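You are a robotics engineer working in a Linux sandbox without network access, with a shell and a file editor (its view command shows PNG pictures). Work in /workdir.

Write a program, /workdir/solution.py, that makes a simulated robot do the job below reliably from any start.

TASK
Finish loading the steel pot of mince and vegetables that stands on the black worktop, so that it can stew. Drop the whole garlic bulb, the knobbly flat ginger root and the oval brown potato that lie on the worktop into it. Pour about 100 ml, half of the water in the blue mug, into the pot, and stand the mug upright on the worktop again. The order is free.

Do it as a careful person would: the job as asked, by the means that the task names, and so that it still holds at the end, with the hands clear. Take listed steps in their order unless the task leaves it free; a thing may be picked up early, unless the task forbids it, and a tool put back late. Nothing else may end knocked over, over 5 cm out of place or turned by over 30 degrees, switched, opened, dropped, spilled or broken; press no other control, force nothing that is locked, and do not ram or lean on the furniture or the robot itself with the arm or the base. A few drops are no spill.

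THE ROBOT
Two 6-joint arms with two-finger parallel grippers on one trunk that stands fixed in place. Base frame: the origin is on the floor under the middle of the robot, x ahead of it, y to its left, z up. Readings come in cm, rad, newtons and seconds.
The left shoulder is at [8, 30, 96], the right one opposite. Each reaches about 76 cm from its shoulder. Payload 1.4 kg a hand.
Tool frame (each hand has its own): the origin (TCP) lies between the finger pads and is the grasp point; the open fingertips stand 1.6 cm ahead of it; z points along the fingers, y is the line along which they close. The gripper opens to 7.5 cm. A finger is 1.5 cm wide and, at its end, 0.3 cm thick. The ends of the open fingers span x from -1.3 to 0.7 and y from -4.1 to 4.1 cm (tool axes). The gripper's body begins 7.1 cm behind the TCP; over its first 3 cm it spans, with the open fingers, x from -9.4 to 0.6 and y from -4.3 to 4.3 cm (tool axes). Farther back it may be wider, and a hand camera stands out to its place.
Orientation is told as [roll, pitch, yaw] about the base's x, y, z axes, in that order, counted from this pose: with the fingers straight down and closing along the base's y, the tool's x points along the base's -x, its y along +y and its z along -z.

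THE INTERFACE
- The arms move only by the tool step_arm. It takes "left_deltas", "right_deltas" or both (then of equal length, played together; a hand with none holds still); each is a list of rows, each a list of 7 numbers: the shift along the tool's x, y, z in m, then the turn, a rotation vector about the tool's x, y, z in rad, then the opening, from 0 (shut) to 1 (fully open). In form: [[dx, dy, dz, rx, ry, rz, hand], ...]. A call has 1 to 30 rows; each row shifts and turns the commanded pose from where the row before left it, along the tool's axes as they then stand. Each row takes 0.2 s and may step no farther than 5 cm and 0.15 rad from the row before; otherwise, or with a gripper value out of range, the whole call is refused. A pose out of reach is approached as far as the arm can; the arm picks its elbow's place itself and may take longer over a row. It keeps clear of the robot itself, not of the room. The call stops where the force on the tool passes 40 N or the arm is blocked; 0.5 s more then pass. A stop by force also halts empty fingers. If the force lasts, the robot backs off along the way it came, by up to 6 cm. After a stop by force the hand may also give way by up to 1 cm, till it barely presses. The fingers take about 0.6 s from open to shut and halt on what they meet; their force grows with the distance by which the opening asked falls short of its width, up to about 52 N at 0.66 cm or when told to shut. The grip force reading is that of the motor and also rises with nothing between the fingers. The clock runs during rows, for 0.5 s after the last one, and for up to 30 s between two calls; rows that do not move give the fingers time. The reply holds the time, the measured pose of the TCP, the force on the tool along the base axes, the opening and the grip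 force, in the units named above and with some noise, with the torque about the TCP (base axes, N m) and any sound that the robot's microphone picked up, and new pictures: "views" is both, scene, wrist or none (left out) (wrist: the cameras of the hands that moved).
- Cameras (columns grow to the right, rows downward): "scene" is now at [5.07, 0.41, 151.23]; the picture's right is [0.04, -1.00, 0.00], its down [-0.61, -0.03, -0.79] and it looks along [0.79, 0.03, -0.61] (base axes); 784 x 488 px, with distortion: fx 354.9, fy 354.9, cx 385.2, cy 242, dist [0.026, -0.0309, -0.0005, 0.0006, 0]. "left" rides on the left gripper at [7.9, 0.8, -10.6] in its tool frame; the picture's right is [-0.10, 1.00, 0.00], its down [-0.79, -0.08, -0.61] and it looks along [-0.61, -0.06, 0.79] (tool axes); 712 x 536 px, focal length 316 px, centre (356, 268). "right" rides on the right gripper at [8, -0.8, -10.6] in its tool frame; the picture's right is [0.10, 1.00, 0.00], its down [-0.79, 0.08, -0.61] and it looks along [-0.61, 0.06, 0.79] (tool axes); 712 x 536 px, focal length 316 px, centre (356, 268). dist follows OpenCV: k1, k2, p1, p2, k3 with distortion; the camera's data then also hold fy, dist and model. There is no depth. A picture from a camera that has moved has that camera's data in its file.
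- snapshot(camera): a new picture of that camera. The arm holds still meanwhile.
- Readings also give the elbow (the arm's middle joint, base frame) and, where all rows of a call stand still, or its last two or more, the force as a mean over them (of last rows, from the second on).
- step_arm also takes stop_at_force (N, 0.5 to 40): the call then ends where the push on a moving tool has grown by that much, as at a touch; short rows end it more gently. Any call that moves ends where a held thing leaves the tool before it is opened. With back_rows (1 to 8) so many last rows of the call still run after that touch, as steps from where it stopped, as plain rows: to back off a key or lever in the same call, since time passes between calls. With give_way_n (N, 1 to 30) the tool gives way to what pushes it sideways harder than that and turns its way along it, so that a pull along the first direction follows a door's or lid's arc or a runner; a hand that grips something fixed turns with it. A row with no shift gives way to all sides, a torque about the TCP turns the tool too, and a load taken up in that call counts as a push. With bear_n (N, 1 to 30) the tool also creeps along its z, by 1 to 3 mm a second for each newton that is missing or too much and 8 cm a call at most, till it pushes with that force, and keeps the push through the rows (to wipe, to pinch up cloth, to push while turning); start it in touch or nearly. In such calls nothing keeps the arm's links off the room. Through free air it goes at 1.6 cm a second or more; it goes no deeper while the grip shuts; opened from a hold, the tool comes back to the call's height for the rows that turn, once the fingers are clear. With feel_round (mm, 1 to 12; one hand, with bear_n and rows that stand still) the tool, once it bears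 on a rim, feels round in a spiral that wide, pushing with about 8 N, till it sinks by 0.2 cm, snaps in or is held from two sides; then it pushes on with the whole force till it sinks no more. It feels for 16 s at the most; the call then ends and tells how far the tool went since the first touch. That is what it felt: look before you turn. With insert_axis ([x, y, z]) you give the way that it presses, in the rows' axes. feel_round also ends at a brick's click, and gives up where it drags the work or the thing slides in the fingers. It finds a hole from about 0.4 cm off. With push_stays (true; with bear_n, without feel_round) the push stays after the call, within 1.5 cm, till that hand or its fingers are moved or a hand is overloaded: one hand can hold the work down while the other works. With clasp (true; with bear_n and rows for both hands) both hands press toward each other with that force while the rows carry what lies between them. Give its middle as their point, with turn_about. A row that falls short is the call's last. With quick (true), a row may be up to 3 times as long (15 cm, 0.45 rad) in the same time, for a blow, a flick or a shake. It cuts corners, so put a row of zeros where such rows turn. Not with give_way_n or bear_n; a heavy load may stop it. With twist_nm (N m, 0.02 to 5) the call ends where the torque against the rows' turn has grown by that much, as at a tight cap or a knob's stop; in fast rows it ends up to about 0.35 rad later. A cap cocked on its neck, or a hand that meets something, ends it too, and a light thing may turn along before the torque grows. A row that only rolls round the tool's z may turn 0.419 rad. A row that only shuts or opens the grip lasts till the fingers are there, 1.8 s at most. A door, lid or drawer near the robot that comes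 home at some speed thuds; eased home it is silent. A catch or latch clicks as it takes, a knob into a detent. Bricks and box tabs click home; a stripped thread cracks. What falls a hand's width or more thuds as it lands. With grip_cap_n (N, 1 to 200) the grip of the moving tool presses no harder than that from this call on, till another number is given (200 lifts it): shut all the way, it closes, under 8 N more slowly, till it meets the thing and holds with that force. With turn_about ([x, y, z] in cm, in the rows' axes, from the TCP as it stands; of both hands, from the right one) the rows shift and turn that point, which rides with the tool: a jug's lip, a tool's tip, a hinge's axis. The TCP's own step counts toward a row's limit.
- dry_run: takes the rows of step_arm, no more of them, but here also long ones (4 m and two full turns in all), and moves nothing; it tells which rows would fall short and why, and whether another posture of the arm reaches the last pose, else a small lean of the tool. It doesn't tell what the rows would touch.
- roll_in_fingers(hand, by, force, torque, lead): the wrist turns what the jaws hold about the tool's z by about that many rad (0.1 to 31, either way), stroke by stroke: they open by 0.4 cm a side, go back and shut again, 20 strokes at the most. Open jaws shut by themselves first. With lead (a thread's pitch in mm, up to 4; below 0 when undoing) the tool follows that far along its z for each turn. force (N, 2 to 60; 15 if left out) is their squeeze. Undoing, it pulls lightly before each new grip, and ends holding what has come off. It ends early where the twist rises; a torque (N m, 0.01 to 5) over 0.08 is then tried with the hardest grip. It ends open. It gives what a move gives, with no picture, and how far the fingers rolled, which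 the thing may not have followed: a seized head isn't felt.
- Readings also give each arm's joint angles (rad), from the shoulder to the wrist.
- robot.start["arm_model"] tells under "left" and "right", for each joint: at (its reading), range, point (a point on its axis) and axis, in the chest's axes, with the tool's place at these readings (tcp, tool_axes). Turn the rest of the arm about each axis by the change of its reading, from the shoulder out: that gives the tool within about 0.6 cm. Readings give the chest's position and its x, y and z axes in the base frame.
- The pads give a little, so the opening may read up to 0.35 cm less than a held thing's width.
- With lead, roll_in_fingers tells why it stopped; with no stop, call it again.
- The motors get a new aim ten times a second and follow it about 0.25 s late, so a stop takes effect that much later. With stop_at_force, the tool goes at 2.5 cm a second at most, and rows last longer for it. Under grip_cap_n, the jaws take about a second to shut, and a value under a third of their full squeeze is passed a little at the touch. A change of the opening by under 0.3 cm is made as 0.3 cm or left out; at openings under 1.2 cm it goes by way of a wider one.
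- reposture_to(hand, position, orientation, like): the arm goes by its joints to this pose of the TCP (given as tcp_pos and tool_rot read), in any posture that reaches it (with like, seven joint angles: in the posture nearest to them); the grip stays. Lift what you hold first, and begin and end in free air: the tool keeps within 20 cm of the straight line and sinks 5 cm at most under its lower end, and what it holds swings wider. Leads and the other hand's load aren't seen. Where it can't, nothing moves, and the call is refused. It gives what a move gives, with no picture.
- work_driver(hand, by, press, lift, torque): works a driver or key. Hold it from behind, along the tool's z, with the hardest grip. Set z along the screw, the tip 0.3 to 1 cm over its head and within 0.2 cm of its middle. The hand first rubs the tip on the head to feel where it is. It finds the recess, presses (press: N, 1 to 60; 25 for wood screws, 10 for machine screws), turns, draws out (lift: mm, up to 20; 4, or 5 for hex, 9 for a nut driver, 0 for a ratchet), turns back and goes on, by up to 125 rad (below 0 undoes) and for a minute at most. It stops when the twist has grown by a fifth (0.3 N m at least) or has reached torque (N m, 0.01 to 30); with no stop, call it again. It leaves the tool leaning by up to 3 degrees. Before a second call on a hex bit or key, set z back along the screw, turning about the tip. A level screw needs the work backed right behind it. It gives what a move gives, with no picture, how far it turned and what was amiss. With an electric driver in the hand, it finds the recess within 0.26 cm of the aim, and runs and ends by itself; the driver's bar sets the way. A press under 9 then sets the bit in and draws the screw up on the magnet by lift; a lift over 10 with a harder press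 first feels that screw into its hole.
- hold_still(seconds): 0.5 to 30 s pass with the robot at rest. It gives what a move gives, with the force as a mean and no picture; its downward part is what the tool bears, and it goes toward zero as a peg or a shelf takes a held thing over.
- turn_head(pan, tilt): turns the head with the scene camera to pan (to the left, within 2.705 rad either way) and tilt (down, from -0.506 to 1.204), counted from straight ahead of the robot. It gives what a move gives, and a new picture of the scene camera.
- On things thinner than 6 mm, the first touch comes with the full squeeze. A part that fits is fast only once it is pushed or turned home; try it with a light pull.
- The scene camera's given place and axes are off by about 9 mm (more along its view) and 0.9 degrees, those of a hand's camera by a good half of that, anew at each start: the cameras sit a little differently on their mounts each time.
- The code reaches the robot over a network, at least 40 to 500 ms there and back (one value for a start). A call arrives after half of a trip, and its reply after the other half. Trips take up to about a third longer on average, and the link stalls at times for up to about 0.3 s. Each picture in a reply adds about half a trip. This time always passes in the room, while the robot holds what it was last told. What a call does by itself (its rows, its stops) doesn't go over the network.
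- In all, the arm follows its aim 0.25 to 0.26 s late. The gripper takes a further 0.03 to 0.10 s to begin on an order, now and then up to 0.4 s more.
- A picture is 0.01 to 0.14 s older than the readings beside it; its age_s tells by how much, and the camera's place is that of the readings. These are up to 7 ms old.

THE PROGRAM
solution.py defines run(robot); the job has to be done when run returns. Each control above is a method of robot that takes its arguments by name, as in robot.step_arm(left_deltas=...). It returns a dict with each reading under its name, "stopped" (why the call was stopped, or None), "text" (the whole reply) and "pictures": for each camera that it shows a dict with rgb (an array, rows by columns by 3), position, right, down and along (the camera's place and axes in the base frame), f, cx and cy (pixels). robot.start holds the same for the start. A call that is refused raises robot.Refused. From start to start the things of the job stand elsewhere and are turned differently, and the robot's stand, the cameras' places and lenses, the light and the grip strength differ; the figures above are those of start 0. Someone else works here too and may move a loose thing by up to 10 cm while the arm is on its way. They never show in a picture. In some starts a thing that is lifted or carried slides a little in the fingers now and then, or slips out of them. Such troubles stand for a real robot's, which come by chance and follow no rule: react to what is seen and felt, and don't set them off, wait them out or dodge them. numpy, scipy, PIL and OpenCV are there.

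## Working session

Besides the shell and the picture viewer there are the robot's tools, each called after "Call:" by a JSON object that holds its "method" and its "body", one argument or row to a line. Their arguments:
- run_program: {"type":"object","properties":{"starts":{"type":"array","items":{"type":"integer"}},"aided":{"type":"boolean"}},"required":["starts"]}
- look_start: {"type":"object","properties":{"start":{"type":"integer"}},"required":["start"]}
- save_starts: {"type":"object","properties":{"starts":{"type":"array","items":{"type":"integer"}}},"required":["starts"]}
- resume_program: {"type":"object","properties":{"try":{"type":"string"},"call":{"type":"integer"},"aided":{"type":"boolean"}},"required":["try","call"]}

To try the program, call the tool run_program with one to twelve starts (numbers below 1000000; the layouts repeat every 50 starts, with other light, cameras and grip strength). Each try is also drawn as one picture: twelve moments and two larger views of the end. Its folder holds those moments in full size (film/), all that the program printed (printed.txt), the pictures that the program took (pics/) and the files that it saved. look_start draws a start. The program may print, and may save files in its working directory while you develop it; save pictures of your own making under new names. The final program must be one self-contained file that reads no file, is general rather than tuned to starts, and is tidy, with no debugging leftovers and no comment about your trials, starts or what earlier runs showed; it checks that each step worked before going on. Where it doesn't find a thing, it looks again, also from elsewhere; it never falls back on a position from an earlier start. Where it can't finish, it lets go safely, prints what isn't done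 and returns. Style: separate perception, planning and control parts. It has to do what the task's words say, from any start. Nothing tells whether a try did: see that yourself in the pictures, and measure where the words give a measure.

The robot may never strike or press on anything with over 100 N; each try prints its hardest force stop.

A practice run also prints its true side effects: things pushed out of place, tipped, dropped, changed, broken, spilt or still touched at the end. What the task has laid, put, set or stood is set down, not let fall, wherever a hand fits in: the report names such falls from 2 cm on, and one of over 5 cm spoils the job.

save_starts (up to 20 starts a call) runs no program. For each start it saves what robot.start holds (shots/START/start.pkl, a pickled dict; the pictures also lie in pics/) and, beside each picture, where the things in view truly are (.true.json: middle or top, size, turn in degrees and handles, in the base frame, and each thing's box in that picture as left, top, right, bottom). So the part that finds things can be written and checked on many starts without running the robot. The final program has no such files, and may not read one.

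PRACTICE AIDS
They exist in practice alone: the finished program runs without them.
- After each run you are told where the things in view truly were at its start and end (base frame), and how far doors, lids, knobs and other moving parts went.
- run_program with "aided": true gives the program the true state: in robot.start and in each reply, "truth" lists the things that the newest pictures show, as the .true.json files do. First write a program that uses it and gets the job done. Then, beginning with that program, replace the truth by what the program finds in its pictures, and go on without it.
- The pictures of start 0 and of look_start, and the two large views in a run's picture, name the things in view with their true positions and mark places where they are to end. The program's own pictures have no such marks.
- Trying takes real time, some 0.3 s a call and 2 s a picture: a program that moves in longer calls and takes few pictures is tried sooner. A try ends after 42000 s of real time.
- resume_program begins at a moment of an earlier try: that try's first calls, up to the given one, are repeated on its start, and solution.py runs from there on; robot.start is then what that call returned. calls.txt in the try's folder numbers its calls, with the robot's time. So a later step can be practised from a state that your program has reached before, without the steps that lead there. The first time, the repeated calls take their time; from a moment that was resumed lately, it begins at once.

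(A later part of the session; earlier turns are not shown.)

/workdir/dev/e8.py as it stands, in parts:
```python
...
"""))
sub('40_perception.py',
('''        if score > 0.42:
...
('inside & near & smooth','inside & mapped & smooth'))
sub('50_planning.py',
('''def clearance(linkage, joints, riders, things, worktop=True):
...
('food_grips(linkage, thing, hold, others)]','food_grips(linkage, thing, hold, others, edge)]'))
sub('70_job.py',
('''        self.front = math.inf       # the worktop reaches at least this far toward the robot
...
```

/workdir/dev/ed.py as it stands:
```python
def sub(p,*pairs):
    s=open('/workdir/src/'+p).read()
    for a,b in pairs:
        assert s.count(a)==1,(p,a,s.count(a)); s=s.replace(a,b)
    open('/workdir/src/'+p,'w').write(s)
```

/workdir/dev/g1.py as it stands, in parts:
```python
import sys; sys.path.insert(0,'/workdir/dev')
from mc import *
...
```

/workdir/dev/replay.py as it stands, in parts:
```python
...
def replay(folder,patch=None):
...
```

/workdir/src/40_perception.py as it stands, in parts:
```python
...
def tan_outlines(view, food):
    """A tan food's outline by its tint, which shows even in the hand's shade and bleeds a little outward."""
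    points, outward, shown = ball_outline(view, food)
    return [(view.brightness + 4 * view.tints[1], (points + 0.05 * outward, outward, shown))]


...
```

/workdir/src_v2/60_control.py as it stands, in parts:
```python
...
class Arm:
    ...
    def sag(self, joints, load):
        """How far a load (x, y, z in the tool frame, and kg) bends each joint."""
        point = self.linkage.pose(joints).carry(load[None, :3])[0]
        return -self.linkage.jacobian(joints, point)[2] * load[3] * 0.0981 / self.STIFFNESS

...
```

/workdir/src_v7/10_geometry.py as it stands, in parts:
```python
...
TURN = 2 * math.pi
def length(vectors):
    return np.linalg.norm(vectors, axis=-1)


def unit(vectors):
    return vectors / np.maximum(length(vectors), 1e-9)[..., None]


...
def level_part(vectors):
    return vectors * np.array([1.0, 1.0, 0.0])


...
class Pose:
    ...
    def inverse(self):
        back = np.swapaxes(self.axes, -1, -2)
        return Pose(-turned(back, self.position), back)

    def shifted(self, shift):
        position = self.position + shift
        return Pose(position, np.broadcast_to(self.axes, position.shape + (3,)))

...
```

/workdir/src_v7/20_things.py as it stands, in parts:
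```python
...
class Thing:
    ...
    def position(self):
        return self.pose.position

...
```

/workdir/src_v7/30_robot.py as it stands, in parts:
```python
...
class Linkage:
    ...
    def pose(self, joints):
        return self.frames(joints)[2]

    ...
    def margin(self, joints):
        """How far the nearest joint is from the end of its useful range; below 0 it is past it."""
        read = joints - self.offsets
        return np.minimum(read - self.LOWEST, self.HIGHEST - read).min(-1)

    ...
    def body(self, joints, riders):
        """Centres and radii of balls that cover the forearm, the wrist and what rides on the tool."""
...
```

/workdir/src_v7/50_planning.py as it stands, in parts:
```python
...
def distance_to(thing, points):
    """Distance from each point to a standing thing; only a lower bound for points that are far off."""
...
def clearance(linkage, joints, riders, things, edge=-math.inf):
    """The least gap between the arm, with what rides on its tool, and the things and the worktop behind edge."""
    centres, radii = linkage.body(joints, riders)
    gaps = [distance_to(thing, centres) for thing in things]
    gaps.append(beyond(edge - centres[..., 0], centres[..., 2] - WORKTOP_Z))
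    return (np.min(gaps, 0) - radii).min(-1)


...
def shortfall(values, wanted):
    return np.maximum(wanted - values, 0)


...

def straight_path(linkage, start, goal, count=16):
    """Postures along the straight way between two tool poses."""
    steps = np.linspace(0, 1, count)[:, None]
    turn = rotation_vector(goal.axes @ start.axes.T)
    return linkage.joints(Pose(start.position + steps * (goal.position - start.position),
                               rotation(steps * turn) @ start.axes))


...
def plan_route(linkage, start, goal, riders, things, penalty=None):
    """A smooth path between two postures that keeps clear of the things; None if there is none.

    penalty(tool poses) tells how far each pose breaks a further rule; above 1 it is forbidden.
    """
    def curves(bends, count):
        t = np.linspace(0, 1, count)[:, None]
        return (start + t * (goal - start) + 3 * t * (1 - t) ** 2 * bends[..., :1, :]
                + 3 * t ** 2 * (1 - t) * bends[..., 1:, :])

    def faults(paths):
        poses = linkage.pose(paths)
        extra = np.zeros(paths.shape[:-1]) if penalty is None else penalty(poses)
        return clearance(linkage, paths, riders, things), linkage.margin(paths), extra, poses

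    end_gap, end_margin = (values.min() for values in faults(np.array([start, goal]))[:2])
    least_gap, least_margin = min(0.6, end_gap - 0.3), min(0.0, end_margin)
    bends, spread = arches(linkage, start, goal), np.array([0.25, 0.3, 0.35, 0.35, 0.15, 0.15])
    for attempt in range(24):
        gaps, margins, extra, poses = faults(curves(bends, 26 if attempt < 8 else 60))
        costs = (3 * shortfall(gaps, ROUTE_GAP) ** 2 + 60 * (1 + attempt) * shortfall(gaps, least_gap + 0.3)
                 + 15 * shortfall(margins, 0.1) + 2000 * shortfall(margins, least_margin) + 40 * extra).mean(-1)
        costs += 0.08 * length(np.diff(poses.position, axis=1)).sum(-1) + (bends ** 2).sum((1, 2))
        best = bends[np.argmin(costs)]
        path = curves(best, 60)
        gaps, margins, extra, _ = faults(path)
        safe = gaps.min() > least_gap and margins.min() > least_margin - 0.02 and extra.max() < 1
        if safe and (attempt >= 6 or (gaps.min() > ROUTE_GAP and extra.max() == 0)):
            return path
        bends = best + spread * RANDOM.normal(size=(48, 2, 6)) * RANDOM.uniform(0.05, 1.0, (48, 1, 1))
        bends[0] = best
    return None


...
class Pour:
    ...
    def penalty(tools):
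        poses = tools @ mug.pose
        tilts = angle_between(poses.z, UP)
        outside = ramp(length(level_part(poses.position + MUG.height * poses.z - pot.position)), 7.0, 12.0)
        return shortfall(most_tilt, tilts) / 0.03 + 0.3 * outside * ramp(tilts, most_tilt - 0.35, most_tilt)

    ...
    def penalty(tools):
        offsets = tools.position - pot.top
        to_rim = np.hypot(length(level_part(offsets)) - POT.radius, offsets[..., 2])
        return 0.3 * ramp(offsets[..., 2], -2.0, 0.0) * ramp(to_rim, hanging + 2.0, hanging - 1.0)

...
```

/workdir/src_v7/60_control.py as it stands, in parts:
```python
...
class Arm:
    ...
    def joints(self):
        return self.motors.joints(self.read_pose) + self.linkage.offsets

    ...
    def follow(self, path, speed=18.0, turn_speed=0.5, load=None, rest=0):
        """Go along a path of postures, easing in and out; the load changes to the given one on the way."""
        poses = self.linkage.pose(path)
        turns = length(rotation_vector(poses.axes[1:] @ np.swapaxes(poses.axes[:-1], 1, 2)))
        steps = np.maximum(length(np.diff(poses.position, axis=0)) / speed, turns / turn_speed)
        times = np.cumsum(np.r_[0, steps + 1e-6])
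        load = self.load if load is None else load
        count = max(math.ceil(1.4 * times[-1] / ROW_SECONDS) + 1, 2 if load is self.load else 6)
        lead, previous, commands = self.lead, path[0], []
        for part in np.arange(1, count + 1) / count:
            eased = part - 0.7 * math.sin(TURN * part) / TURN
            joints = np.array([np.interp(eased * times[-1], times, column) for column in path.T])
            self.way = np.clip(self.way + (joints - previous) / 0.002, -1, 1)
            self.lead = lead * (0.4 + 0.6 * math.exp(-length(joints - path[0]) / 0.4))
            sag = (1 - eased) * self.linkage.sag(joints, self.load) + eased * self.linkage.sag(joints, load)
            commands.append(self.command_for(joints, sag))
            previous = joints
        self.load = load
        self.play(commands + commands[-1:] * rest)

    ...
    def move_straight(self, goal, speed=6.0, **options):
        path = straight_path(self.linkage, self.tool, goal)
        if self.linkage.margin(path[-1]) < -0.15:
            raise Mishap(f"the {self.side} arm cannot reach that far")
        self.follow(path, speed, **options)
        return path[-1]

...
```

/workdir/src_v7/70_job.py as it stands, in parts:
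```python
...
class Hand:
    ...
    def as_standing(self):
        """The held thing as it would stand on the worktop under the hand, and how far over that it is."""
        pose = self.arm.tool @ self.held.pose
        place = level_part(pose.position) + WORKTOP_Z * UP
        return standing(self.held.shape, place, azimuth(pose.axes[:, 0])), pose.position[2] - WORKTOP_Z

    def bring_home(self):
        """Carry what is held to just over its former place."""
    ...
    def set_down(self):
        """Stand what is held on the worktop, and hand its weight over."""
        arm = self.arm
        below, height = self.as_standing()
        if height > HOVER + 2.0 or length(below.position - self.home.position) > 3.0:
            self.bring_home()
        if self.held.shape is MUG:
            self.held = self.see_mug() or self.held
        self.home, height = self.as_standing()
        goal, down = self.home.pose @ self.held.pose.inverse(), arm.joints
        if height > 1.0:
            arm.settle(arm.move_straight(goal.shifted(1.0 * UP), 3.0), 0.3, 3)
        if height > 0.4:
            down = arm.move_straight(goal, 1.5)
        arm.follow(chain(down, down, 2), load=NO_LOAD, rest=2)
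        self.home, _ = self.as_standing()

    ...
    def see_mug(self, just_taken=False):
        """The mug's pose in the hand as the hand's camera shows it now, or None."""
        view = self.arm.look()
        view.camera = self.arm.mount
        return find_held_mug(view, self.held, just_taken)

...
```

```bash
cd /workdir; sed -n 80,125p runs/024_start39/dbg.txt | cut -c1-230; echo ======; sed -n 77,110p runs/024_start41/dbg.txt | cut -c1-230; cat dev/far.py
```

```text
[66|180s]   learn r rot [-0.3 -0.2  0.4] sd [0.3 0.4 0.3] off [ 0.4 -0.4 -0.4 -3.4 -1.6  2.2] base [0. 0. 0.]
[66|180s]   learn r pos [-1.19  0.62 -0.87] off [ 0.6 -0.  -0.1 -4.1 -1.7  2.1] base [-1.14  0.32 -0.43]
[66|180s] water 206 depth 3.54
[66|180s] pour rating right 43.8 wrist offset -4.1
[67|196s]   go r [ 56.2 -22.5 105.2] err [ 0.03  0.07 -0.26] dq [ 0.   0.3 -0.1  0.1  0.2  0.2] lead [0. 0. 0. 0. 0. 0.] w 3.59
[68|197s]   learn r rot [-0.2  0.2  0.2] sd [0.2 0.3 0.6] off [ 0.7  0.  -0.  -4.  -1.8  2.2] base [-1.11  0.31 -0.42]
[68|197s]   learn r pos [0.08 0.36 0.27] off [ 0.8 -0.  -0.2 -3.8 -1.8  2.2] base [-1.05  0.46 -0.26]
[69|200s]   go r [ 57.6 -22.5 103.2] err [-0.09 -0.01  0.12] dq [-0.  -0.3  0.2  0.   0.  -0.1] lead [0. 0. 0. 0. 0. 0.] w 3.59
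[70|201s]   learn r rot [-0.1  0.  -0. ] sd [0.3 0.3 0.5] off [ 0.8 -0.  -0.2 -3.8 -1.9  2.2] base [-1.05  0.47 -0.26]
[70|201s]   learn r pos [-0.09  0.    0.14] off [ 0.8 -0.1 -0.2 -3.8 -1.9  2.2] base [-1.08  0.47 -0.18]
[71|203s]   go r [ 60.  -22.2  99.6] err [-0.16  0.03  0.24] dq [ 0.1 -0.2 -0.3  0.6 -0.2 -0.1] lead [0. 0. 0. 0. 0. 0.] w 3.59
[72|205s]   go r [ 60.4 -22.3  99.7] err [ 0.21 -0.08  0.34] dq [-0.2 -0.2 -0.  -0.6  0.1 -0.1] lead [-0.1  0.2  0.2 -0.5  0.2  0.1] w 3.59
[73|206s]   go r [ 60.4 -22.2  99.6] err [ 0.19 -0.02  0.23] dq [-0.1 -0.1 -0.1 -0.4  0.  -0.1] lead [ 0.   0.3  0.2 -0.1  0.1  0.2] w 3.59
[74|207s]   go r [ 60.3 -22.2  99.4] err [ 0.12 -0.01  0.01] dq [-0.  -0.1  0.3 -0.6  0.  -0.1] lead [0.1 0.3 0.3 0.2 0.1 0.2] w 3.59
[74|207s] reached mug right q [ 7.5 33.7 66.3 34.7 -0.  -0.2] cost 1.67 width 0.7 pitch 45.0
[75|209s] shut 1.05 54.7
[75|209s] TAKEN mug right w 1.05 home [ 59.37 -18.91  91.99] -9.0 truth ([60.4, -19.4, 96.8], -6.0, 1)
[76|210s]   learn r rot [-0.1 -0.1  0.1] sd [0.3 0.3 0.4] off [ 0.8 -0.1 -0.2 -3.8 -1.9  2.3] base [-1.08  0.46 -0.18]
[76|210s] held: moved [ 0.06 -0.08 -0.05] [-0.6 -0.5  0.6] depth 2.90 w 1.05 tilt 0.8 centre [ 61.29 -19.15  96.72] truth {'centre': [60.4, -19.4, 96.8], 'tilt': 1}
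[78|216s]   go lag [ 0.2 -2.7 -1.7 -4.   0.4 -0.8] model 3.5 F [3.1, -0.2, -6.4]
[78|216s]   go r [ 59.4 -22.1 101.2] err [-0.27  0.11 -0.62] dq [0.1 0.4 0.  0.8 0.4 0.1] lead [0.1 0.3 0.3 0.2 0.1 0.2] w 1.05
[79|217s]   go lag [ 0.1 -2.5 -2.1 -3.9  0.5 -0.6] model 3.6 F [4.9, 0.8, -4.6]
[79|217s]   go r [ 59.4 -22.1 101.6] err [-0.18  0.11 -0.21] dq [ 0.1 -0.1  0.4  0.1  0.1 -0.1] lead [ 0.  -0.1  0.2 -0.4 -0.2  0.1] w 1.05
[80|218s]   go lag [ 0.1 -2.5 -2.1 -3.9  0.5 -0.6] model 3.6 F [4.4, 0.6, -4.8]
[80|218s]   learn r rot [-0.1  0.4  0.1] sd [0.3 0.3 0.5] off [ 0.8  0.  -0.1 -3.7 -1.9  2.3] base [-1.08  0.46 -0.18]
[80|218s] held: moved [ 0.    0.   -0.01] [ 0. -0. -0.] depth 2.89 w 1.05 tilt 0.7 centre [ 60.38 -19.16  98.62] truth {'centre': [59.6, -19.7, 98.8], 'tilt': 1}
[81|225s]   go lag [ 0.3 -0.6 -2.6 -4.3 -0.8 -0.9] model 3.8 F [-4.5, -1.6, -4.4]
[81|225s]   go r [ 57.3  -5.3 102.6] err [-0.33 -0.06  0.72] dq [-0.1 -1.3  0.8  0.1  0.6 -0. ] lead [ 0.  -0.   0.1 -0.2 -0.1  0. ] w 0.67
[82|226s]   go lag [ 0.3 -0.6 -2.5 -4.4 -0.8 -0.9] model 3.8 F [-4.6, -2.0, -5.2]
[82|226s]   learn r rot [-0.2  0.2 -0.3] sd [0.3 0.3 1. ] off [ 0.7  0.1 -0.  -3.6 -1.9  2.4] base [-1.08  0.5  -0.18]
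[82|226s] held: moved [-0.37 -0.18  0.05] [ -1.4 -11.9   1.1] depth 3.22 w 0.67 tilt 12.1 centre [ 58.8   -2.19 100.16] truth {'centre': [58.3, -2.7, 100.0], 'tilt': 10}
[82|226s] MISHAP the right arm cannot reach that far
[83|228s]   go lag [ 0.3 -0.6 -2.6 -4.4 -0.8 -0.9] model 3.8 F [-4.0, -1.7, -6.6]
[83|228s]   learn r rot [-0.   0.1 -0.2] sd [0.3 0.3 0.9] off [ 0.7  0.1 -0.  -3.6 -1.9  2.4] base [-1.09  0.51 -0.18]
[83|228s] held: moved [ 0. -0. -0.] [-0.  0.  0.] depth 3.21 w 0.67 tilt 12.0 centre [ 58.79  -2.23 100.07] truth {'centre': [58.3, -2.7, 100.0], 'tilt': 10}
[83|228s] MISHAP the right arm cannot reach that far
[84|230s]   go lag [ 0.3 -0.6 -2.5 -4.4 -0.8 -0.9] model 3.8 F [-3.9, -2.6, -5.7]
[84|230s]   learn r rot [ 0.   0.1 -0.1] sd [0.3 0.3 0.9] off [ 0.7  0.2  0.  -3.6 -1.9  2.4] base [-1.09  0.51 -0.18]
[84|230s] held: moved [-0. -0.  0.] [ 0. -0. -0.] depth 3.22 w 0.67 tilt 11.9 centre [ 58.79  -2.23 100.02] truth {'centre': [58.3, -2.7, 100.0], 'tilt': 10}
[84|230s] MISHAP the right arm cannot reach that far
[85|231s]   go lag [ 0.3 -0.6 -2.6 -4.3 -0.8 -0.9] model 3.8 F [-4.0, -2.2, -5.5]
[85|231s]   learn r rot [ 0.  -0.  -0.1] sd [0.3 0.3 1.1] off [ 0.7  0.2  0.  -3.6 -1.9  2.4] base [-1.09  0.51 -0.18]
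[85|231s] held: moved [ 0.  0. -0.] [ 0.  0. -0.] depth 3.22 w 0.67 tilt 11.9 centre [ 58.8   -2.25 100.02] truth {'centre': [58.3, -2.7, 100.0], 'tilt': 10}
[85|231s] MISHAP the right arm cannot reach that far
[86|233s]   go lag [ 0.3 -0.6 -2.6 -4.3 -0.8 -0.9] model 3.8 F [-3.5, -1.9, -6.3]
[86|233s]   learn r rot [ 0.   0.  -0.2] sd [0.3 0.3 0.8] off [ 0.6  0.2  0.  -3.6 -1.9  2.3] base [-1.09  0.51 -0.18]
======
[63|162s]   learn r rot [-0.2  0.   0.4] sd [0.3 0.4 0.4] off [ 0.3 -0.1  0.1 -1.2  0.   5.2] base [-0.87  0.86 -0.07]
[63|162s]   learn r pos [-0.33 -0.21 -0.52] off [ 0.3  0.1  0.2 -1.2  0.   5.2] base [-1.01  0.75 -0.35]
[63|162s] water 206 depth 3.54
[63|162s] pour rating right 24.7 wrist offset -1.2
[64|171s]   go r [ 62.  -14.4 105.3] err [-0.01 -0.1  -0.36] dq [-0.1 -0.   0.7 -0.4  0.2  0.3] lead [-0.   0.  -0.1 -0.1 -0.  -0. ] w 3.58
[65|172s]   learn r rot [-0.3 -0.3  0. ] sd [0.3 0.4 0.4] off [ 0.3  0.1  0.1 -1.2 -0.1  5.4] base [-1.04  0.81 -0.37]
[65|172s]   learn r pos [-0.17  0.28  0.17] off [ 0.3  0.   0.1 -1.2 -0.1  5.4] base [-1.11  0.89 -0.27]
[66|174s]   go r [ 64.5 -13.9 103.7] err [-0.13 -0.18  0.34] dq [-0.1 -0.6  0.3  0.1 -0.   0. ] lead [-0.   0.  -0.1 -0.1 -0.  -0. ] w 3.58
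[67|175s]   go r [ 64.6 -13.8 103.6] err [-0.05 -0.1   0.29] dq [-0.1 -0.4  0.3 -0.2  0.1  0. ] lead [ 0.1  0.4 -0.3 -0.1  0.  -0. ] w 3.58
[68|176s]   go r [ 64.8 -13.7 103.3] err [ 0.13  0.   -0.04] dq [-0.   0.3 -0.4  0.1  0.1  0. ] lead [ 0.2  0.7 -0.5  0.  -0.  -0. ] w 3.58
[69|177s]   learn r rot [-0.1  0.2 -0.3] sd [0.3 0.3 0.5] off [ 0.3  0.1  0.1 -1.1 -0.2  5.4] base [-1.1   0.91 -0.25]
[69|177s]   learn r pos [-0.65 -0.28  0.2 ] off [ 0.2 -0.   0.2 -1.1 -0.2  5.4] base [-1.36  0.82 -0.13]
[70|180s]   go r [ 68.8 -12.5  99.7] err [-0.2   0.02  0.05] dq [-0.  -0.5  0.7  0.1  0.3  0. ] lead [ 0.1  0.5 -0.3  0.  -0.  -0. ] w 3.58
[71|181s]   go r [ 68.8 -12.5  99.4] err [-0.18 -0.02 -0.21] dq [-0.  -0.2  0.4  0.3  0.2  0.1] lead [ 0.1  0.8 -0.8 -0.  -0.2 -0. ] w 3.58
[72|182s]   go r [ 68.9 -12.5  99.4] err [-0.16 -0.02 -0.2 ] dq [-0.  -0.1  0.3  0.3  0.1 -0. ] lead [ 0.1  0.9 -1.1 -0.2 -0.3 -0.1] w 3.58
[73|183s]   go r [ 69.  -12.6  99.6] err [-0.03 -0.08 -0.09] dq [ 0.   0.2 -0.3  0.5 -0.3 -0.1] lead [ 0.1  1.  -1.3 -0.4 -0.4 -0.1] w 3.58
[73|183s] reached mug right q [14.4 52.5 43.2 24.7  0.2  0.2] cost 6.44 width 0.7 pitch 60.0
[74|184s] shut 1.12 57.1
[74|184s] TAKEN mug right w 1.12 home [ 68.87 -16.02  92.  ] -54.0 truth ([71.7, -17.5, 97.3], -41.0, 8)
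[75|185s]   learn r rot [-0.   0.1 -0.3] sd [0.3 0.4 0.6] off [ 0.2 -0.   0.2 -1.1 -0.2  5.4] base [-1.36  0.83 -0.12]
[75|185s] held: moved [ 0.04  0.22 -0.23] [-0.1 -6.7  0.2] depth 2.53 w 1.12 tilt 7.1 centre [ 70.68 -17.17  97.11] truth {'centre': [71.7, -17.5, 97.3], 'tilt': 8}
[76|187s] MISHAP the right arm cannot reach that far
[77|188s]   learn r rot [-0.  -0.1  0.1] sd [0.3 0.4 0.5] off [ 0.2 -0.   0.2 -1.1 -0.2  5.4] base [-1.36  0.83 -0.12]
[77|188s] held: moved [-0. -0.  0.] [-0. -0.  0.] depth 2.54 w 1.12 tilt 7.1 centre [ 70.68 -17.14  97.14] truth {'centre': [71.7, -17.5, 97.3], 'tilt': 8}
[78|190s]   go r [ 69.  -12.4 100.1] err [-0.02  0.05  0.04] dq [ 0.1  0.1 -0.3  0.3 -0.  -0. ] lead [ 0.1  1.  -1.3 -0.4 -0.4 -0.1] w 1.12
[82|194s] opened at [ -0.89 -24.7    8.43] w 3.62
[83|198s]   go r [ 64.2 -13.6 105. ] err [ 0.42  0.15 -0.41] dq [ 0.   1.  -0.5 -0.7  0.1 -0. ] lead [ 0.1  0.6 -0.8 -0.3 -0.2 -0. ] w 3.62
[84|203s]   go r [ 25.5 -41.6 111. ] err [-0.15 -0.45  0.17] dq [-1.   0.  -0.3 -0.1  0.1  0.9] lead [ 0.   0.3 -0.3 -0.1 -0.1 -0. ] w 3.62
[85|204s] survey {'pot': (70.0, 12.5, 90), 'mug': (69.7, -15.2, -12), 'oil bo': (82.4, -18.3, 0)} in pot {'potato': (68.6, 9.2), 'ginger': (66.0, 16.0), 'garlic': (67.2, 14.8)}
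[87|213s]   go r [ 67.3 -14.3 110.9] err [-0.1  -0.01  0.55] dq [ 0.  -0.6  0.2 -0.3  0.  -0.1] lead [ 0.   0.1 -0.1 -0.  -0.  -0. ] w 7.49
[88|213s]   learn r rot [0.2 0.  0.3] sd [0.3 0.3 0.4] off [ 0.3 -0.   0.2 -1.1 -0.1  5.4] base [-1.36  0.83 -0.12]
[88|213s]   learn r pos [ 0.01 -0.   -0.4 ] off [ 0.3  0.2  0.2 -1.2 -0.1  5.4] base [-1.39  0.82 -0.28]
[88|213s] water 205 depth 3.58
[88|213s] MISHAP the mug cannot be taken
from sol import *
import sol,sys
np.set_printoptions(suppress=True,precision=1,linewidth=200)
class A: pass
def mk(side,scene,off=0):
    a=A(); a.linkage=Linkage(side); a.side=side; a.linkage.offsets[3]=off; return Hand(a,scene)
def layout(px,py,mx,my,yaw):
    s=Scene(None); s.note(standing(POT,[px,py,92],math.pi/2)); s.note(standing(MUG,[mx,my,92],math.radians(yaw))); s.note(standing(BOTTLE,[px+14.5,py-33,92])); s.front=px-14.6; s.edge=px-21; return s
d=np.degrees
def show(h,mug,g,c,w):
    if g is None: print('  ',h.arm.side,'no grip'); return
    held=Thing(MUG,g.pose.inverse()@mug.pose); q=h.linkage.joints(g.backed_off(HOVER))
    print('  ',h.arm.side,'cost %.1f'%c,'grip %.1f'%g.cost,'pitch',d(angle_between(g.pose.z,-UP)).round(),'q',d(q),'lag',h.linkage.lag(q,mug_load(held,w)).round(3))
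if __name__=='__main__':
  for lay in [(76,8.1,74.1,-25.9,-152),(76,8,77,-18,-10),(76,8,68,-29,-120),(76,16,77,-18,-90),(71,8,72,-26,-152)]:
    s=layout(*lay); mug=s.things['mug']; print(lay)
    H=[mk(x,s,0.02) for x in('right','left')]; W=(205,99)
    for h in H: show(h,mug,*h.rate_pour(mug,W),205)
    h=H[0]; print('  view',plan_water_view(h.linkage,Pose(np.array([8,-.8,-10.6]),np.array([[0.10, 1.00, 0.00],[-0.79, 0.08, -0.61],[-0.61, 0.06, 0.79]]).T),mug,s.obstacles(),9.5))
    place=handover_place(h.linkage,mug,s.pot,s.front)
    st=lambda held:plan_stand(h.linkage,held,mug_load(held,205),place,s.front,s.obstacles('mug'))
    print('  handover',place.position); show(h,mug,*h.rate_mug_grip(mug,205,lambda held:st(held)[1]),205)
    s.note(place)
    for h in H: show(h,place,*h.rate_pour(place,W),205)
```

```bash
cd /workdir; ls runs/024_start39/pics | grep png | sed -n 20,40p | tr '\n' ' '; python3 - <<'E'
import cv2,numpy as np,glob
d='/workdir/runs/024_start39/'
a=cv2.imread(d+'pics/079_right.png'); b=cv2.imread(d+'pics/081_right.png')
f=sorted(glob.glob(d+'film/*')); print(f)
c=cv2.imread(f[-1]); c=cv2.resize(c,(1424,int(c.shape[0]*1424/c.shape[1])))
cv2.imwrite('/workdir/view/s.png',np.vstack([np.hstack([a,b]),c]))
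E
```

```text
082_scene.png 083_scene.png 085_right.png 088_right.png 090_right.png 097_right.png 098_scene.png 101_right.png 104_right.png 105_right.png 106_right.png 107_right.png 108_right.png 109_right.png 110_right.png 111_right.png 113_right.png 114_right.png 115_right.png 116_right.png 117_right.png ['/workdir/runs/024_start39/film/00_0s.png', '/workdir/runs/024_start39/film/01_19s.png', '/workdir/runs/024_start39/film/02_44s.png', '/workdir/runs/024_start39/film/03_59s.png', '/workdir/runs/024_start39/film/04_74s.png', '/workdir/runs/024_start39/film/05_93s.png', '/workdir/runs/024_start39/film/06_120s.png', '/workdir/runs/024_start39/film/07_132s.png', '/workdir/runs/024_start39/film/08_157s.png', '/workdir/runs/024_start39/film/09_172s.png', '/workdir/runs/024_start39/film/10_225s.png', '/workdir/runs/024_start39/film/11_254s.png'][ WARN:0@0.011] global loadsave.cpp:275 findDecoder imread_('/workdir/runs/024_start39/pics/079_right.png'): can't open/read file: check file path/integrity
[ WARN:0@0.011] global loadsave.cpp:275 findDecoder imread_('/workdir/runs/024_start39/pics/081_right.png'): can't open/read file: check file path/integrity
Traceback (most recent call last):
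  File "<stdin>", line 6, in <module>
ValueError: all the input arrays must have same number of dimensions, but the array at index 0 has 2 dimension(s) and the array at index 1 has 3 dimension(s)
```

View /workdir/view/s.png

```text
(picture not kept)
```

```bash
cd /workdir; python3 - <<'E'
import cv2,numpy as np,glob
d='/workdir/runs/024_start39/'
a=cv2.imread(d+'pics/101_right.png'); b=cv2.imread(d+'pics/104_right.png')
f=sorted(glob.glob(d+'film/*'))
c=cv2.imread(f[-1]); c=cv2.resize(c,(1424,int(c.shape[0]*1424/c.shape[1])))
cv2.imwrite('/workdir/view/s.png',np.vstack([np.hstack([a,b]),c]))
E
```

```text
(no output)
```

View /workdir/view/s.png

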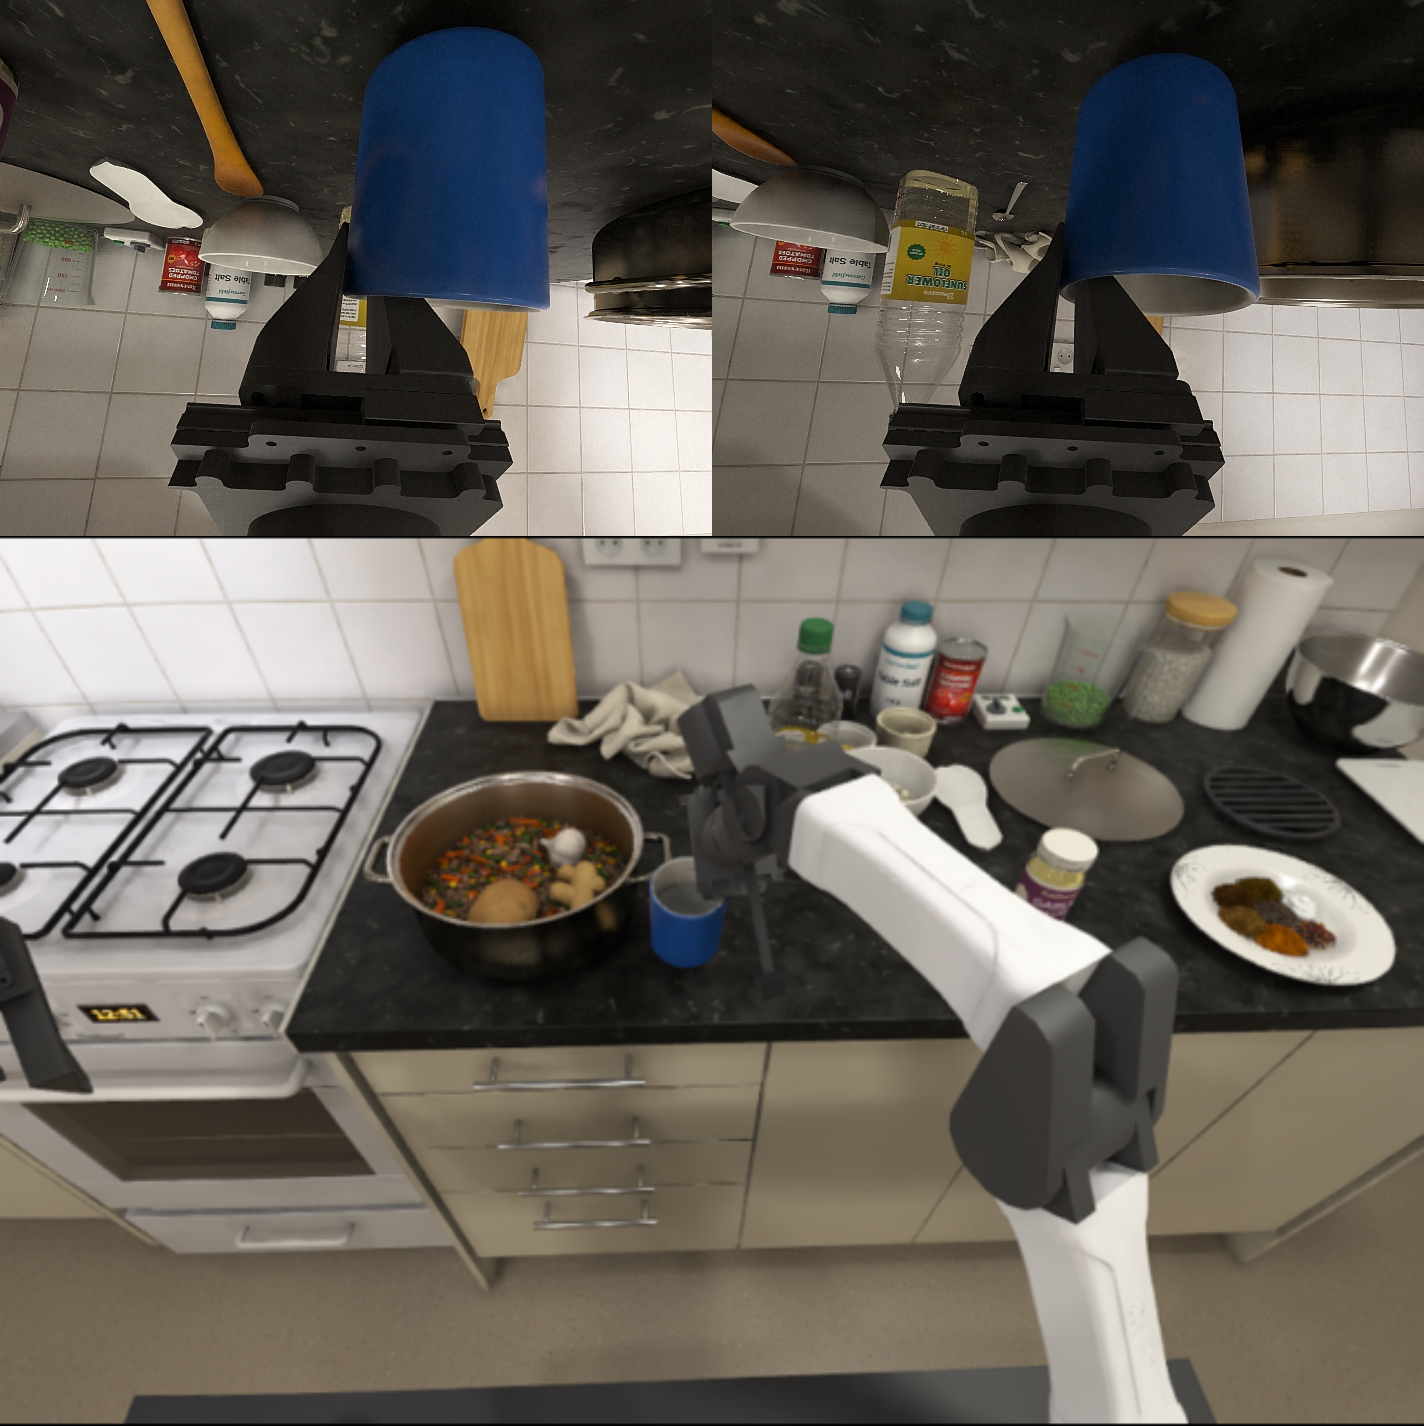

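```bash
cd /workdir; cat > /tmp/e.py <<'E'
import sys; sys.path.insert(0,'/workdir/dev')
from ed import sub
sub('40_perception.py',('points + 0.05 * outward, outward, shown','points + 0.08 * outward, outward, shown'))
sub('50_planning.py',
('''def straight_path(linkage''','''def drawn_in(linkage, pose):
    """The pose, if need be drawn level toward the shoulder by the few cm that bring it within reach."""
    poses = pose.shifted(np.arange(0.0, 5.0, 0.1)[:, None] * unit(level_part(linkage.base - pose.position)))
    return poses[np.argmax(linkage.margin(linkage.joints(poses)) > -0.03)]


def straight_path(linkage'''))
sub('60_control.py',('straight_path(self.linkage, self.tool, goal)','straight_path(self.linkage, self.tool, drawn_in(self.linkage, goal))'))
sub('70_job.py',
('''            self.held = self.see_mug() or self.held
        self.home, height = self.as_standing()
''','''            self.held = self.see_mug() or self.held
            below, height = self.as_standing()
            if height > 1.0 and self.linkage.margin(self.linkage.joints(below.pose @ self.held.pose.inverse())) < 0:
                self.bring_home()
        self.home, height = self.as_standing()
'''))
E
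python3 /tmp/e.py; sed -n 34,66p runs/024_start46/dbg.txt | cut -c1-220; grep -n "class Pose" -A45 src/10_geometry.py
```

```text
[27|80s]   learn r pos [-0.21 -0.18 -0.12] off [-0.2 -0.1  0.2 -0.9  0.8  1.6] base [-0.43  0.94  0.05]
[28|83s]   go r [36.6 -7.5 95.3] err [-0.12 -0.03  0.02] dq [ 0.2 -0.  -0.3  0.9 -0.4 -0.3] lead [0. 0. 0. 0. 0. 0.] w 7.49
[29|84s]   learn r rot [-0.2  0.   0. ] sd [0.2 0.4 0.4] off [-0.2 -0.   0.2 -0.9  0.8  1.7] base [-0.44  0.94  0.05]
[29|84s]   learn r pos [-0.26  0.19  0.04] off [-0.2 -0.   0.2 -0.9  0.8  1.7] base [-0.55  1.01  0.1 ]
[30|87s]   go r [39.8 -7.2 93.4] err [-0.05 -0.11 -0.1 ] dq [ 0.   0.1 -0.2  0.6 -0.2  0. ] lead [0. 0. 0. 0. 0. 0.] w 7.49
[30|87s] reached ginger root right q [ 42.    0.2 133.4  -8.4 -28.8 -18.3] cost 4.2 width 6.6 pitch 60.0
[31|89s] shut 6.47 57.4
[31|89s] TAKEN ginger root right w 6.47 home [39.99 -7.03 92.  ] 0.4 truth ([40.1, -7.9, 93.4], 0.0, 0)
[32|92s]   go r [38.9 -7.4 94.6] err [-0.18 -0.01 -0.66] dq [ 0.   0.8 -0.1  0.7  0.3 -0.2] lead [0. 0. 0. 0. 0. 0.] w 6.47
[33|97s]   go r [ 41.1   4.9 132.5] err [ 0.23  0.03 -0.75] dq [-0.3  0.4  0.1  1.   0.3 -0.2] lead [0. 0. 0. 0. 0. 0.] w 6.47
[34|98s] POT MOVED [0.35 1.75]
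[34|98s] MISHAP the pot has been moved
[36|109s]   go r [39.6 -7.4 95.3] err [-0.2  -0.14 -0.43] dq [-0.1  0.3 -0.1  1.   0.3  0.2] lead [0. 0. 0. 0. 0. 0.] w 6.47
[37|110s]   go r [39.4 -7.5 94.1] err [-0.17 -0.08 -0.32] dq [-0.   0.4 -0.5  1.5  0.4 -0. ] lead [0. 0. 0. 0. 0. 0.] w 6.47
[38|111s]   go r [39.5 -7.3 94.1] err [-0.09  0.04 -0.31] dq [ 0.   0.3  0.2 -0.1  0.2 -0. ] lead [ 0.  -0.2  0.3 -1.  -0.2  0. ] w 6.47
[39|112s]   go r [39.5 -7.4 94.1] err [-0.09  0.01 -0.29] dq [ 0.1  0.3  0.2 -0.1 -0.  -0.2] lead [ 0.  -0.5  0.2 -1.  -0.4  0. ] w 6.47
[40|114s]   go r [39.6 -7.4 94.1] err [ 0.01 -0.02 -0.26] dq [-0.   0.4  0.1 -0.1 -0.  -0.2] lead [-0.1 -0.7  0.1 -1.  -0.4  0.2] w 6.47
[41|115s]   go r [39.5 -7.3 93.7] err [-0.04  0.05  0.29] dq [ 0.1 -0.4 -0.2  0.4 -0.1 -0.2] lead [-0.1 -0.6  0.1 -0.9 -0.4  0.1] w 6.47
[42|117s]   go r [39.5 -7.3 93.7] err [-0.03  0.05  0.29] dq [ 0.1 -0.4 -0.1  0.3  0.  -0.1] lead [-0.1 -0.6  0.1 -0.9 -0.4  0.1] w 6.47
[46|122s] opened at [-11.23 -16.66   1.9 ] w 7.49
[47|124s]   go r [35.6 -7.7 96.9] err [0.11 0.12 0.47] dq [ 0.2 -0.5  0.3 -1.1 -0.5  0.1] lead [-0.  -0.4  0.1 -0.6 -0.3  0.1] w 7.49
[48|129s]   go r [ 26.6 -41.  111. ] err [ 0.16 -0.04 -0.09] dq [ 0.2  0.1  0.3 -0.5 -0.2 -0.1] lead [-0.  -0.2  0.  -0.3 -0.1  0. ] w 7.49
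[49|130s] patch ginger root 0.0
[49|130s] survey {'pot': (51.3, 9.6, 87), 'mug': (49.6, -28.1, 24), 'oil bo': (63.8, -23.2, 0), 'ginger': (39.3, -7.3, -7)} in pot {'potato': (47.2, 5.5)}
[50|141s]   go l [33.6 -7.6 97.9] err [ 0.   -0.02  0.02] dq [ 0.  -0.2  0.2 -0.3 -0.2 -0.1] lead [0. 0. 0. 0. 0. 0.] w 7.49
[51|142s]   learn l rot [ 2.4 -2.1 -1.1] sd [0.3 0.3 0.4] off [-2.1 -0.  -0.  -2.6  4.6  4.1] base [0. 0. 0.]
[51|142s]   learn l pos [-0.6   1.17 -0.7 ] off [-2.   0.2  0.5 -3.2  4.5  4.1] base [-0.53  1.   -0.32]
[52|145s]   go l [36.6 -7.7 95.9] err [ 0.11 -0.12  0.16] dq [-0.   0.1 -0.4 -0.1  0.3  0. ] lead [0. 0. 0. 0. 0. 0.] w 7.49
[53|146s]   learn l rot [ 0.3 -0.4 -0. ] sd [0.3 0.3 0.3] off [-2.2  0.2  0.5 -3.3  4.8  4. ] base [-0.5   1.03 -0.34]
[53|146s]   learn l pos [-0.22 -0.14  0.15] off [-2.2  0.2  0.5 -3.2  4.8  4. ] base [-0.62  0.94 -0.27]
[54|149s]   go l [39.5 -7.5 93.8] err [0.09 0.03 0.14] dq [ 0.   0.1 -0.3  0.2  0.3 -0.1] lead [0. 0. 0. 0. 0. 0.] w 7.49
[54|149s] reached ginger root left q [-58.7  32.5  81.4  32.1  43.1  45.2] cost 1.65 width 6.6 pitch 52.5
[55|151s] shut 6.47 56.9
71:class Pose:
72-    """A place with its axes (the matrix's columns), or an array of such."""
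73-    position: np.ndarray
74-    axes: np.ndarray
75-
76-    def __matmul__(self, other):
77-        return Pose(self.position + turned(self.axes, other.position), self.axes @ other.axes)
78-
79-    def __getitem__(self, index):
80-        return Pose(self.position[index], self.axes[index])
81-
82-    def inverse(self):
83-        back = np.swapaxes(self.axes, -1, -2)
84-        return Pose(-turned(back, self.position), back)
85-
86-    def shifted(self, shift):
87-        position = self.position + shift
88-        return Pose(position, np.broadcast_to(self.axes, position.shape + (3,)))
89-
90-    def carry(self, points):
91-        """Where a list of points, given in this pose's own frame, lies."""
92-        return self.position[..., None, :] + points @ np.swapaxes(self.axes, -1, -2)
93-
94-    @property
95-    def z(self):
96-        return self.axes[..., 2]
97-
98-
99-def chain(first, last, count):
100-    return np.linspace(first, last, count)
101-
102-
```

```bash
cd /workdir; cat dev/replay.py; cat > dev/rt.py <<'E'
import sys,pickle; sys.path.insert(0,'/workdir/dev')
from replay import replay
import numpy as np
np.set_printoptions(suppress=True,precision=1,linewidth=220)
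class Stop(BaseException): pass
def patch(m,r):
    f=m.plan_route
    def g(linkage,start,goal,riders,things,penalty=None):
        p=f(linkage,start,goal,riders,things,penalty)
        if p is not None and penalty is not None:
            pot=[t for t in things if t.shape is m.POT]
            gaps=m.clearance(linkage,p,riders,pot,m.NO_WORKTOP)
            c,rad=linkage.body(p,riders); k=(m.distance_to(pot[0],c)-rad).argmin(-1)
            print(r.i,'gaps',gaps[:40:2]); print('   ball',k[:40:2],len(riders)); print('   z',linkage.pose(p).position[:40:2,2]);print('   y',linkage.pose(p).position[:40:2,1]);print('   x',linkage.pose(p).position[:40:2,0])
        if r.i>int(sys.argv[2]): raise Stop
        return p
    m.plan_route=g
try: replay(sys.argv[1],patch)
except Stop: pass
E
time python3 dev/rt.py runs/024_start46 33
```

```text
"""replay(run_dir, hooks): run that try's own solution.py against its recorded replies."""
import pickle,os,types,sys,numpy as np
def replay(folder,patch=None):
    folder=os.path.abspath(folder); start,calls=pickle.load(open(folder+'/calls.pkl','rb'))
    os.makedirs('/tmp/rp',exist_ok=True); old=os.getcwd(); os.chdir('/tmp/rp')
    m=types.ModuleType('old'); sys.modules['old']=m
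    exec(compile(open(folder+'/solution.py').read(),'old','exec'),m.__dict__)
    m._STATE['replay']=True
    class R:
        class Refused(Exception): pass
        def __init__(s): s.start=start; s.i=0
        def __getattr__(s,n):
            def f(**k):
                c=calls[s.i]; s.i+=1
                assert c[0]==n,(s.i,c[0],n)
                return c[2]
            return f
    r=R()
    if patch: patch(m,r)
    m.run(r); os.chdir(old); return m
18 gaps [4.67 5.04 5.25 5.42 5.37 5.13 4.75 4.48 4.5  4.6  4.5  4.28 4.35 4.31 4.13 4.1  4.17 4.31 4.38 4.42]
   ball [37 37 27 27 19  7  1  1  1 64  3  5  5 66 66 66 66 62 62 62] 74
   z [ 96.31  97.53  98.73  99.88 101.   102.07 103.09 104.07 105.   105.87 106.67 107.42 108.09 108.69 109.2  109.62 109.94 110.15 110.23 110.19]
   y [-17.06 -17.09 -17.01 -16.79 -16.46 -15.99 -15.41 -14.72 -13.92 -13.03 -12.04 -10.98  -9.86  -8.69  -7.47  -6.23  -4.98  -3.74  -2.51  -1.31]
   x [37.33 38.27 39.14 39.93 40.66 41.33 41.92 42.46 42.93 43.34 43.69 43.98 44.22 44.4  44.53 44.63 44.69 44.73 44.75 44.77]
32 gaps [ 0.59 -1.08  1.71  6.25  9.78 11.66 13.79 15.8  17.54 18.94 19.99 20.7  21.07 21.12 20.89 20.38 19.62 18.63 17.44 16.07]
   ball [75 72 64 63 61 61 61 61 61 61 61 61 61 61 61 61 61 61 61 61] 78
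   z [ 94.6  100.34 105.81 110.87 115.41 119.41 122.85 125.75 128.13 130.02 131.45 132.45 133.06 133.29 133.17 132.72 131.95 130.87 129.51 127.87]
   y [-7.37 -4.75 -2.72 -1.21 -0.11  0.69  1.28  1.74  2.16  2.57  3.03  3.55  4.15  4.83  5.58  6.38  7.23  8.08  8.92  9.72]
   x [38.85 40.64 41.66 42.12 42.19 42.01 41.7  41.35 41.02 40.75 40.58 40.53 40.61 40.83 41.2  41.7  42.34 43.1  43.98 44.96]
Looking again: the pot has been moved.
34 gaps [21.05 20.93 20.79 20.62 20.43 20.21 19.97 19.7  19.41 19.11 18.79 18.45 18.11 17.77 17.35 16.04 14.61 13.15 11.67 10.19]
   ball [61 61 61 61 61 61 61 61 61 61 61 61 61 61 63  5  5  5  5  5] 78
   z [132.54 132.33 132.03 131.62 131.12 130.52 129.83 129.04 128.17 127.22 126.18 125.06 123.87 122.61 121.29 119.9  118.47 116.98 115.45 113.87]
   y [ 4.85  4.24  3.58  2.9   2.19  1.47  0.74  0.02 -0.71 -1.43 -2.13 -2.81 -3.47 -4.1  -4.69 -5.25 -5.76 -6.23 -6.66 -7.03]
   x [41.06 41.19 41.29 41.35 41.38 41.39 41.38 41.34 41.29 41.21 41.13 41.03 40.92 40.81 40.69 40.58 40.46 40.34 40.24 40.14]
real	0m15.342s
user	0m14.017s
sys	0m1.534s
```

```bash
cd /workdir; cat > /tmp/e.py <<'E'
import sys; sys.path.insert(0,'/workdir/dev')
from ed import sub
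sub('50_planning.py',
('''    penalty(tool poses) tells how far each pose breaks a further rule; above 1 it is forbidden.
''','''    Close to either end it may come as near to them as it is there.
    penalty(tool poses) tells how far each pose breaks a further rule; above 1 it is forbidden.
'''),
('''        t = np.linspace(0, 1, count)[:, None]
        return (start + t''','''        t = eased(np.linspace(0, 1, count)[:, None])
        return (start + t'''),
('''    end_gap, end_margin = (values.min() for values in faults(np.array([start, goal]))[:2])
    least_gap, least_margin = min(0.6, end_gap - 0.3), min(0.0, end_margin)
''','''    def needed_gaps(poses):
        return np.minimum((end_gaps + 0.15 * length(poses.position[..., None, :] - ends.position)).min(-1), 1.5)

    end_gaps, end_margins, _, ends = faults(np.array([start, goal]))
    least_margin = min(0.0, *end_margins)
'''),
('26 if attempt < 8 else 60','36 if attempt < 8 else 80'),
('shortfall(gaps, least_gap + 0.3)','shortfall(gaps, needed_gaps(poses))'),
('''        path = curves(best, 60)
        gaps, margins, extra, _ = faults(path)
        safe = gaps.min() > least_gap and margins.min() > least_margin - 0.02 and extra.max() < 1
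        if safe and''','''        path = curves(best, 80)
        gaps, margins, extra, poses = faults(path)
        clear = (gaps > np.minimum(needed_gaps(poses) - 0.3 - 0.02 * attempt, 0.6)).all()
        safe = clear and margins.min() > least_margin - 0.02 and extra.max() < 1
        if safe and'''))
sub('10_geometry.py',('''def chain(first''','''def eased(part):
    """A part from 0 to 1, warped so that it changes slowly at both ends."""
    return part - 0.7 * np.sin(TURN * part) / TURN


def chain(first'''))
sub('60_control.py',
('''        for part in np.arange(1, count + 1) / count:
            eased = part - 0.7 * math.sin(TURN * part) / TURN
''','''        for part in eased(np.arange(1, count + 1) / count):
'''),
('np.interp(eased * times[-1]','np.interp(part * times[-1]'),
('(1 - eased) * self.linkage.sag(joints, self.load) + eased *','(1 - part) * self.linkage.sag(joints, self.load) + part *'))
E
python3 /tmp/e.py; python3 dev/build.py rec dry; cat > dev/rt2.py <<'E'
import sys,pickle,time; sys.path.insert(0,'/workdir/dev')
from replay import replay
import numpy as np, sol
np.set_printoptions(suppress=True,precision=1,linewidth=220)
out=[]
def patch(m,r):
    f=m.plan_route; m.print=lambda *a:None
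    def g(linkage,start,goal,riders,things,penalty=None):
        p=f(linkage,start,goal,riders,things,penalty); t=time.process_time()
        q=sol.plan_route(linkage,start,goal,riders,things,penalty); t=time.process_time()-t
        def rate(p):
            if p is None: return 'NONE'
            s=np.linspace(0,1,len(p)); p=np.array([np.interp(np.linspace(0,1,300),s,c) for c in p.T]).T
            P=linkage.pose(p).position; away=np.minimum(m.length(P-P[0]),m.length(P-P[-1])); g=m.clearance(linkage,p,riders,things)
            return '%4.1f/%4.1f/%4.1f len %3.0f top %3.0f'%(g[0],g[away>3].min() if (away>3).any() else 9,g[-1],m.length(np.diff(P,axis=0)).sum(),P[:,2].max())
        out.append('%s %3d %s %s | %s  %.1fs'%(sys.argv[1][-7:],r.i,'held' if penalty else '    ',rate(p),rate(q),t))
        return p
    m.plan_route=g
replay(sys.argv[1],patch); print('\n'.join(out),flush=True)
E
export OMP_NUM_THREADS=1 OPENBLAS_NUM_THREADS=1; (ls -d runs/024_start{39,42,43,44,45,47,48,49,73,46} | xargs -P 2 -n 1 python3 dev/rt2.py > /tmp/rt2.log 2>&1 &); sleep 150; grep -E "held|NONE" /tmp/rt2.log
```

```text
(no output)
```

```bash
cd /workdir; sleep 20; cat /tmp/rt2.log | head -60; ps aux | grep rt2 | head
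```

```text
Traceback (most recent call last):
  File "old", line 2064, in run
  File "old", line 2085, in _run
  File "old", line 1996, in run
  File "old", line 1980, in do
  File "old", line 1603, in wake
  File "old", line 2030, in g
  File "old", line 2034, in <lambda>
  File "old", line 2009, in P
TypeError: patch.<locals>.<lambda>() got an unexpected keyword argument 'file'

During handling of the above exception, another exception occurred:

Traceback (most recent call last):
  File "/workdir/dev/rt2.py", line 19, in <module>
    replay(sys.argv[1],patch); print('\n'.join(out),flush=True)
    ~~~~~~^^^^^^^^^^^^^^^^^^^
  File "/workdir/dev/replay.py", line 20, in replay
    m.run(r); os.chdir(old); return m
    ~~~~~^^^
  File "old", line 2065, in run
  File "old", line 2009, in P
TypeError: patch.<locals>.<lambda>() got an unexpected keyword argument 'file'
Traceback (most recent call last):
  File "old", line 2064, in run
  File "old", line 2085, in _run
  File "old", line 1996, in run
  File "old", line 1980, in do
  File "old", line 1603, in wake
  File "old", line 2030, in g
  File "old", line 2034, in <lambda>
  File "old", line 2009, in P
TypeError: patch.<locals>.<lambda>() got an unexpected keyword argument 'file'

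During handling of the above exception, another exception occurred:

Traceback (most recent call last):
  File "/workdir/dev/rt2.py", line 19, in <module>
    replay(sys.argv[1],patch); print('\n'.join(out),flush=True)
    ~~~~~~^^^^^^^^^^^^^^^^^^^
  File "/workdir/dev/replay.py", line 20, in replay
    m.run(r); os.chdir(old); return m
    ~~~~~^^^
  File "old", line 2065, in run
  File "old", line 2009, in P
TypeError: patch.<locals>.<lambda>() got an unexpected keyword argument 'file'
Traceback (most recent call last):
  File "old", line 2064, in run
  File "old", line 2085, in _run
  File "old", line 1996, in run
  File "old", line 1980, in do
  File "old", line 1603, in wake
  File "old", line 2030, in g
  File "old", line 2034, in <lambda>
  File "old", line 2009, in P
TypeError: patch.<locals>.<lambda>() got an unexpected keyword argument 'file'

During handling of the above exception, another exception occurred:

Traceback (most recent call last):
agent    11324  0.0  0.0   4320  2656 ?        S    09:20   0:00 grep rt2
```

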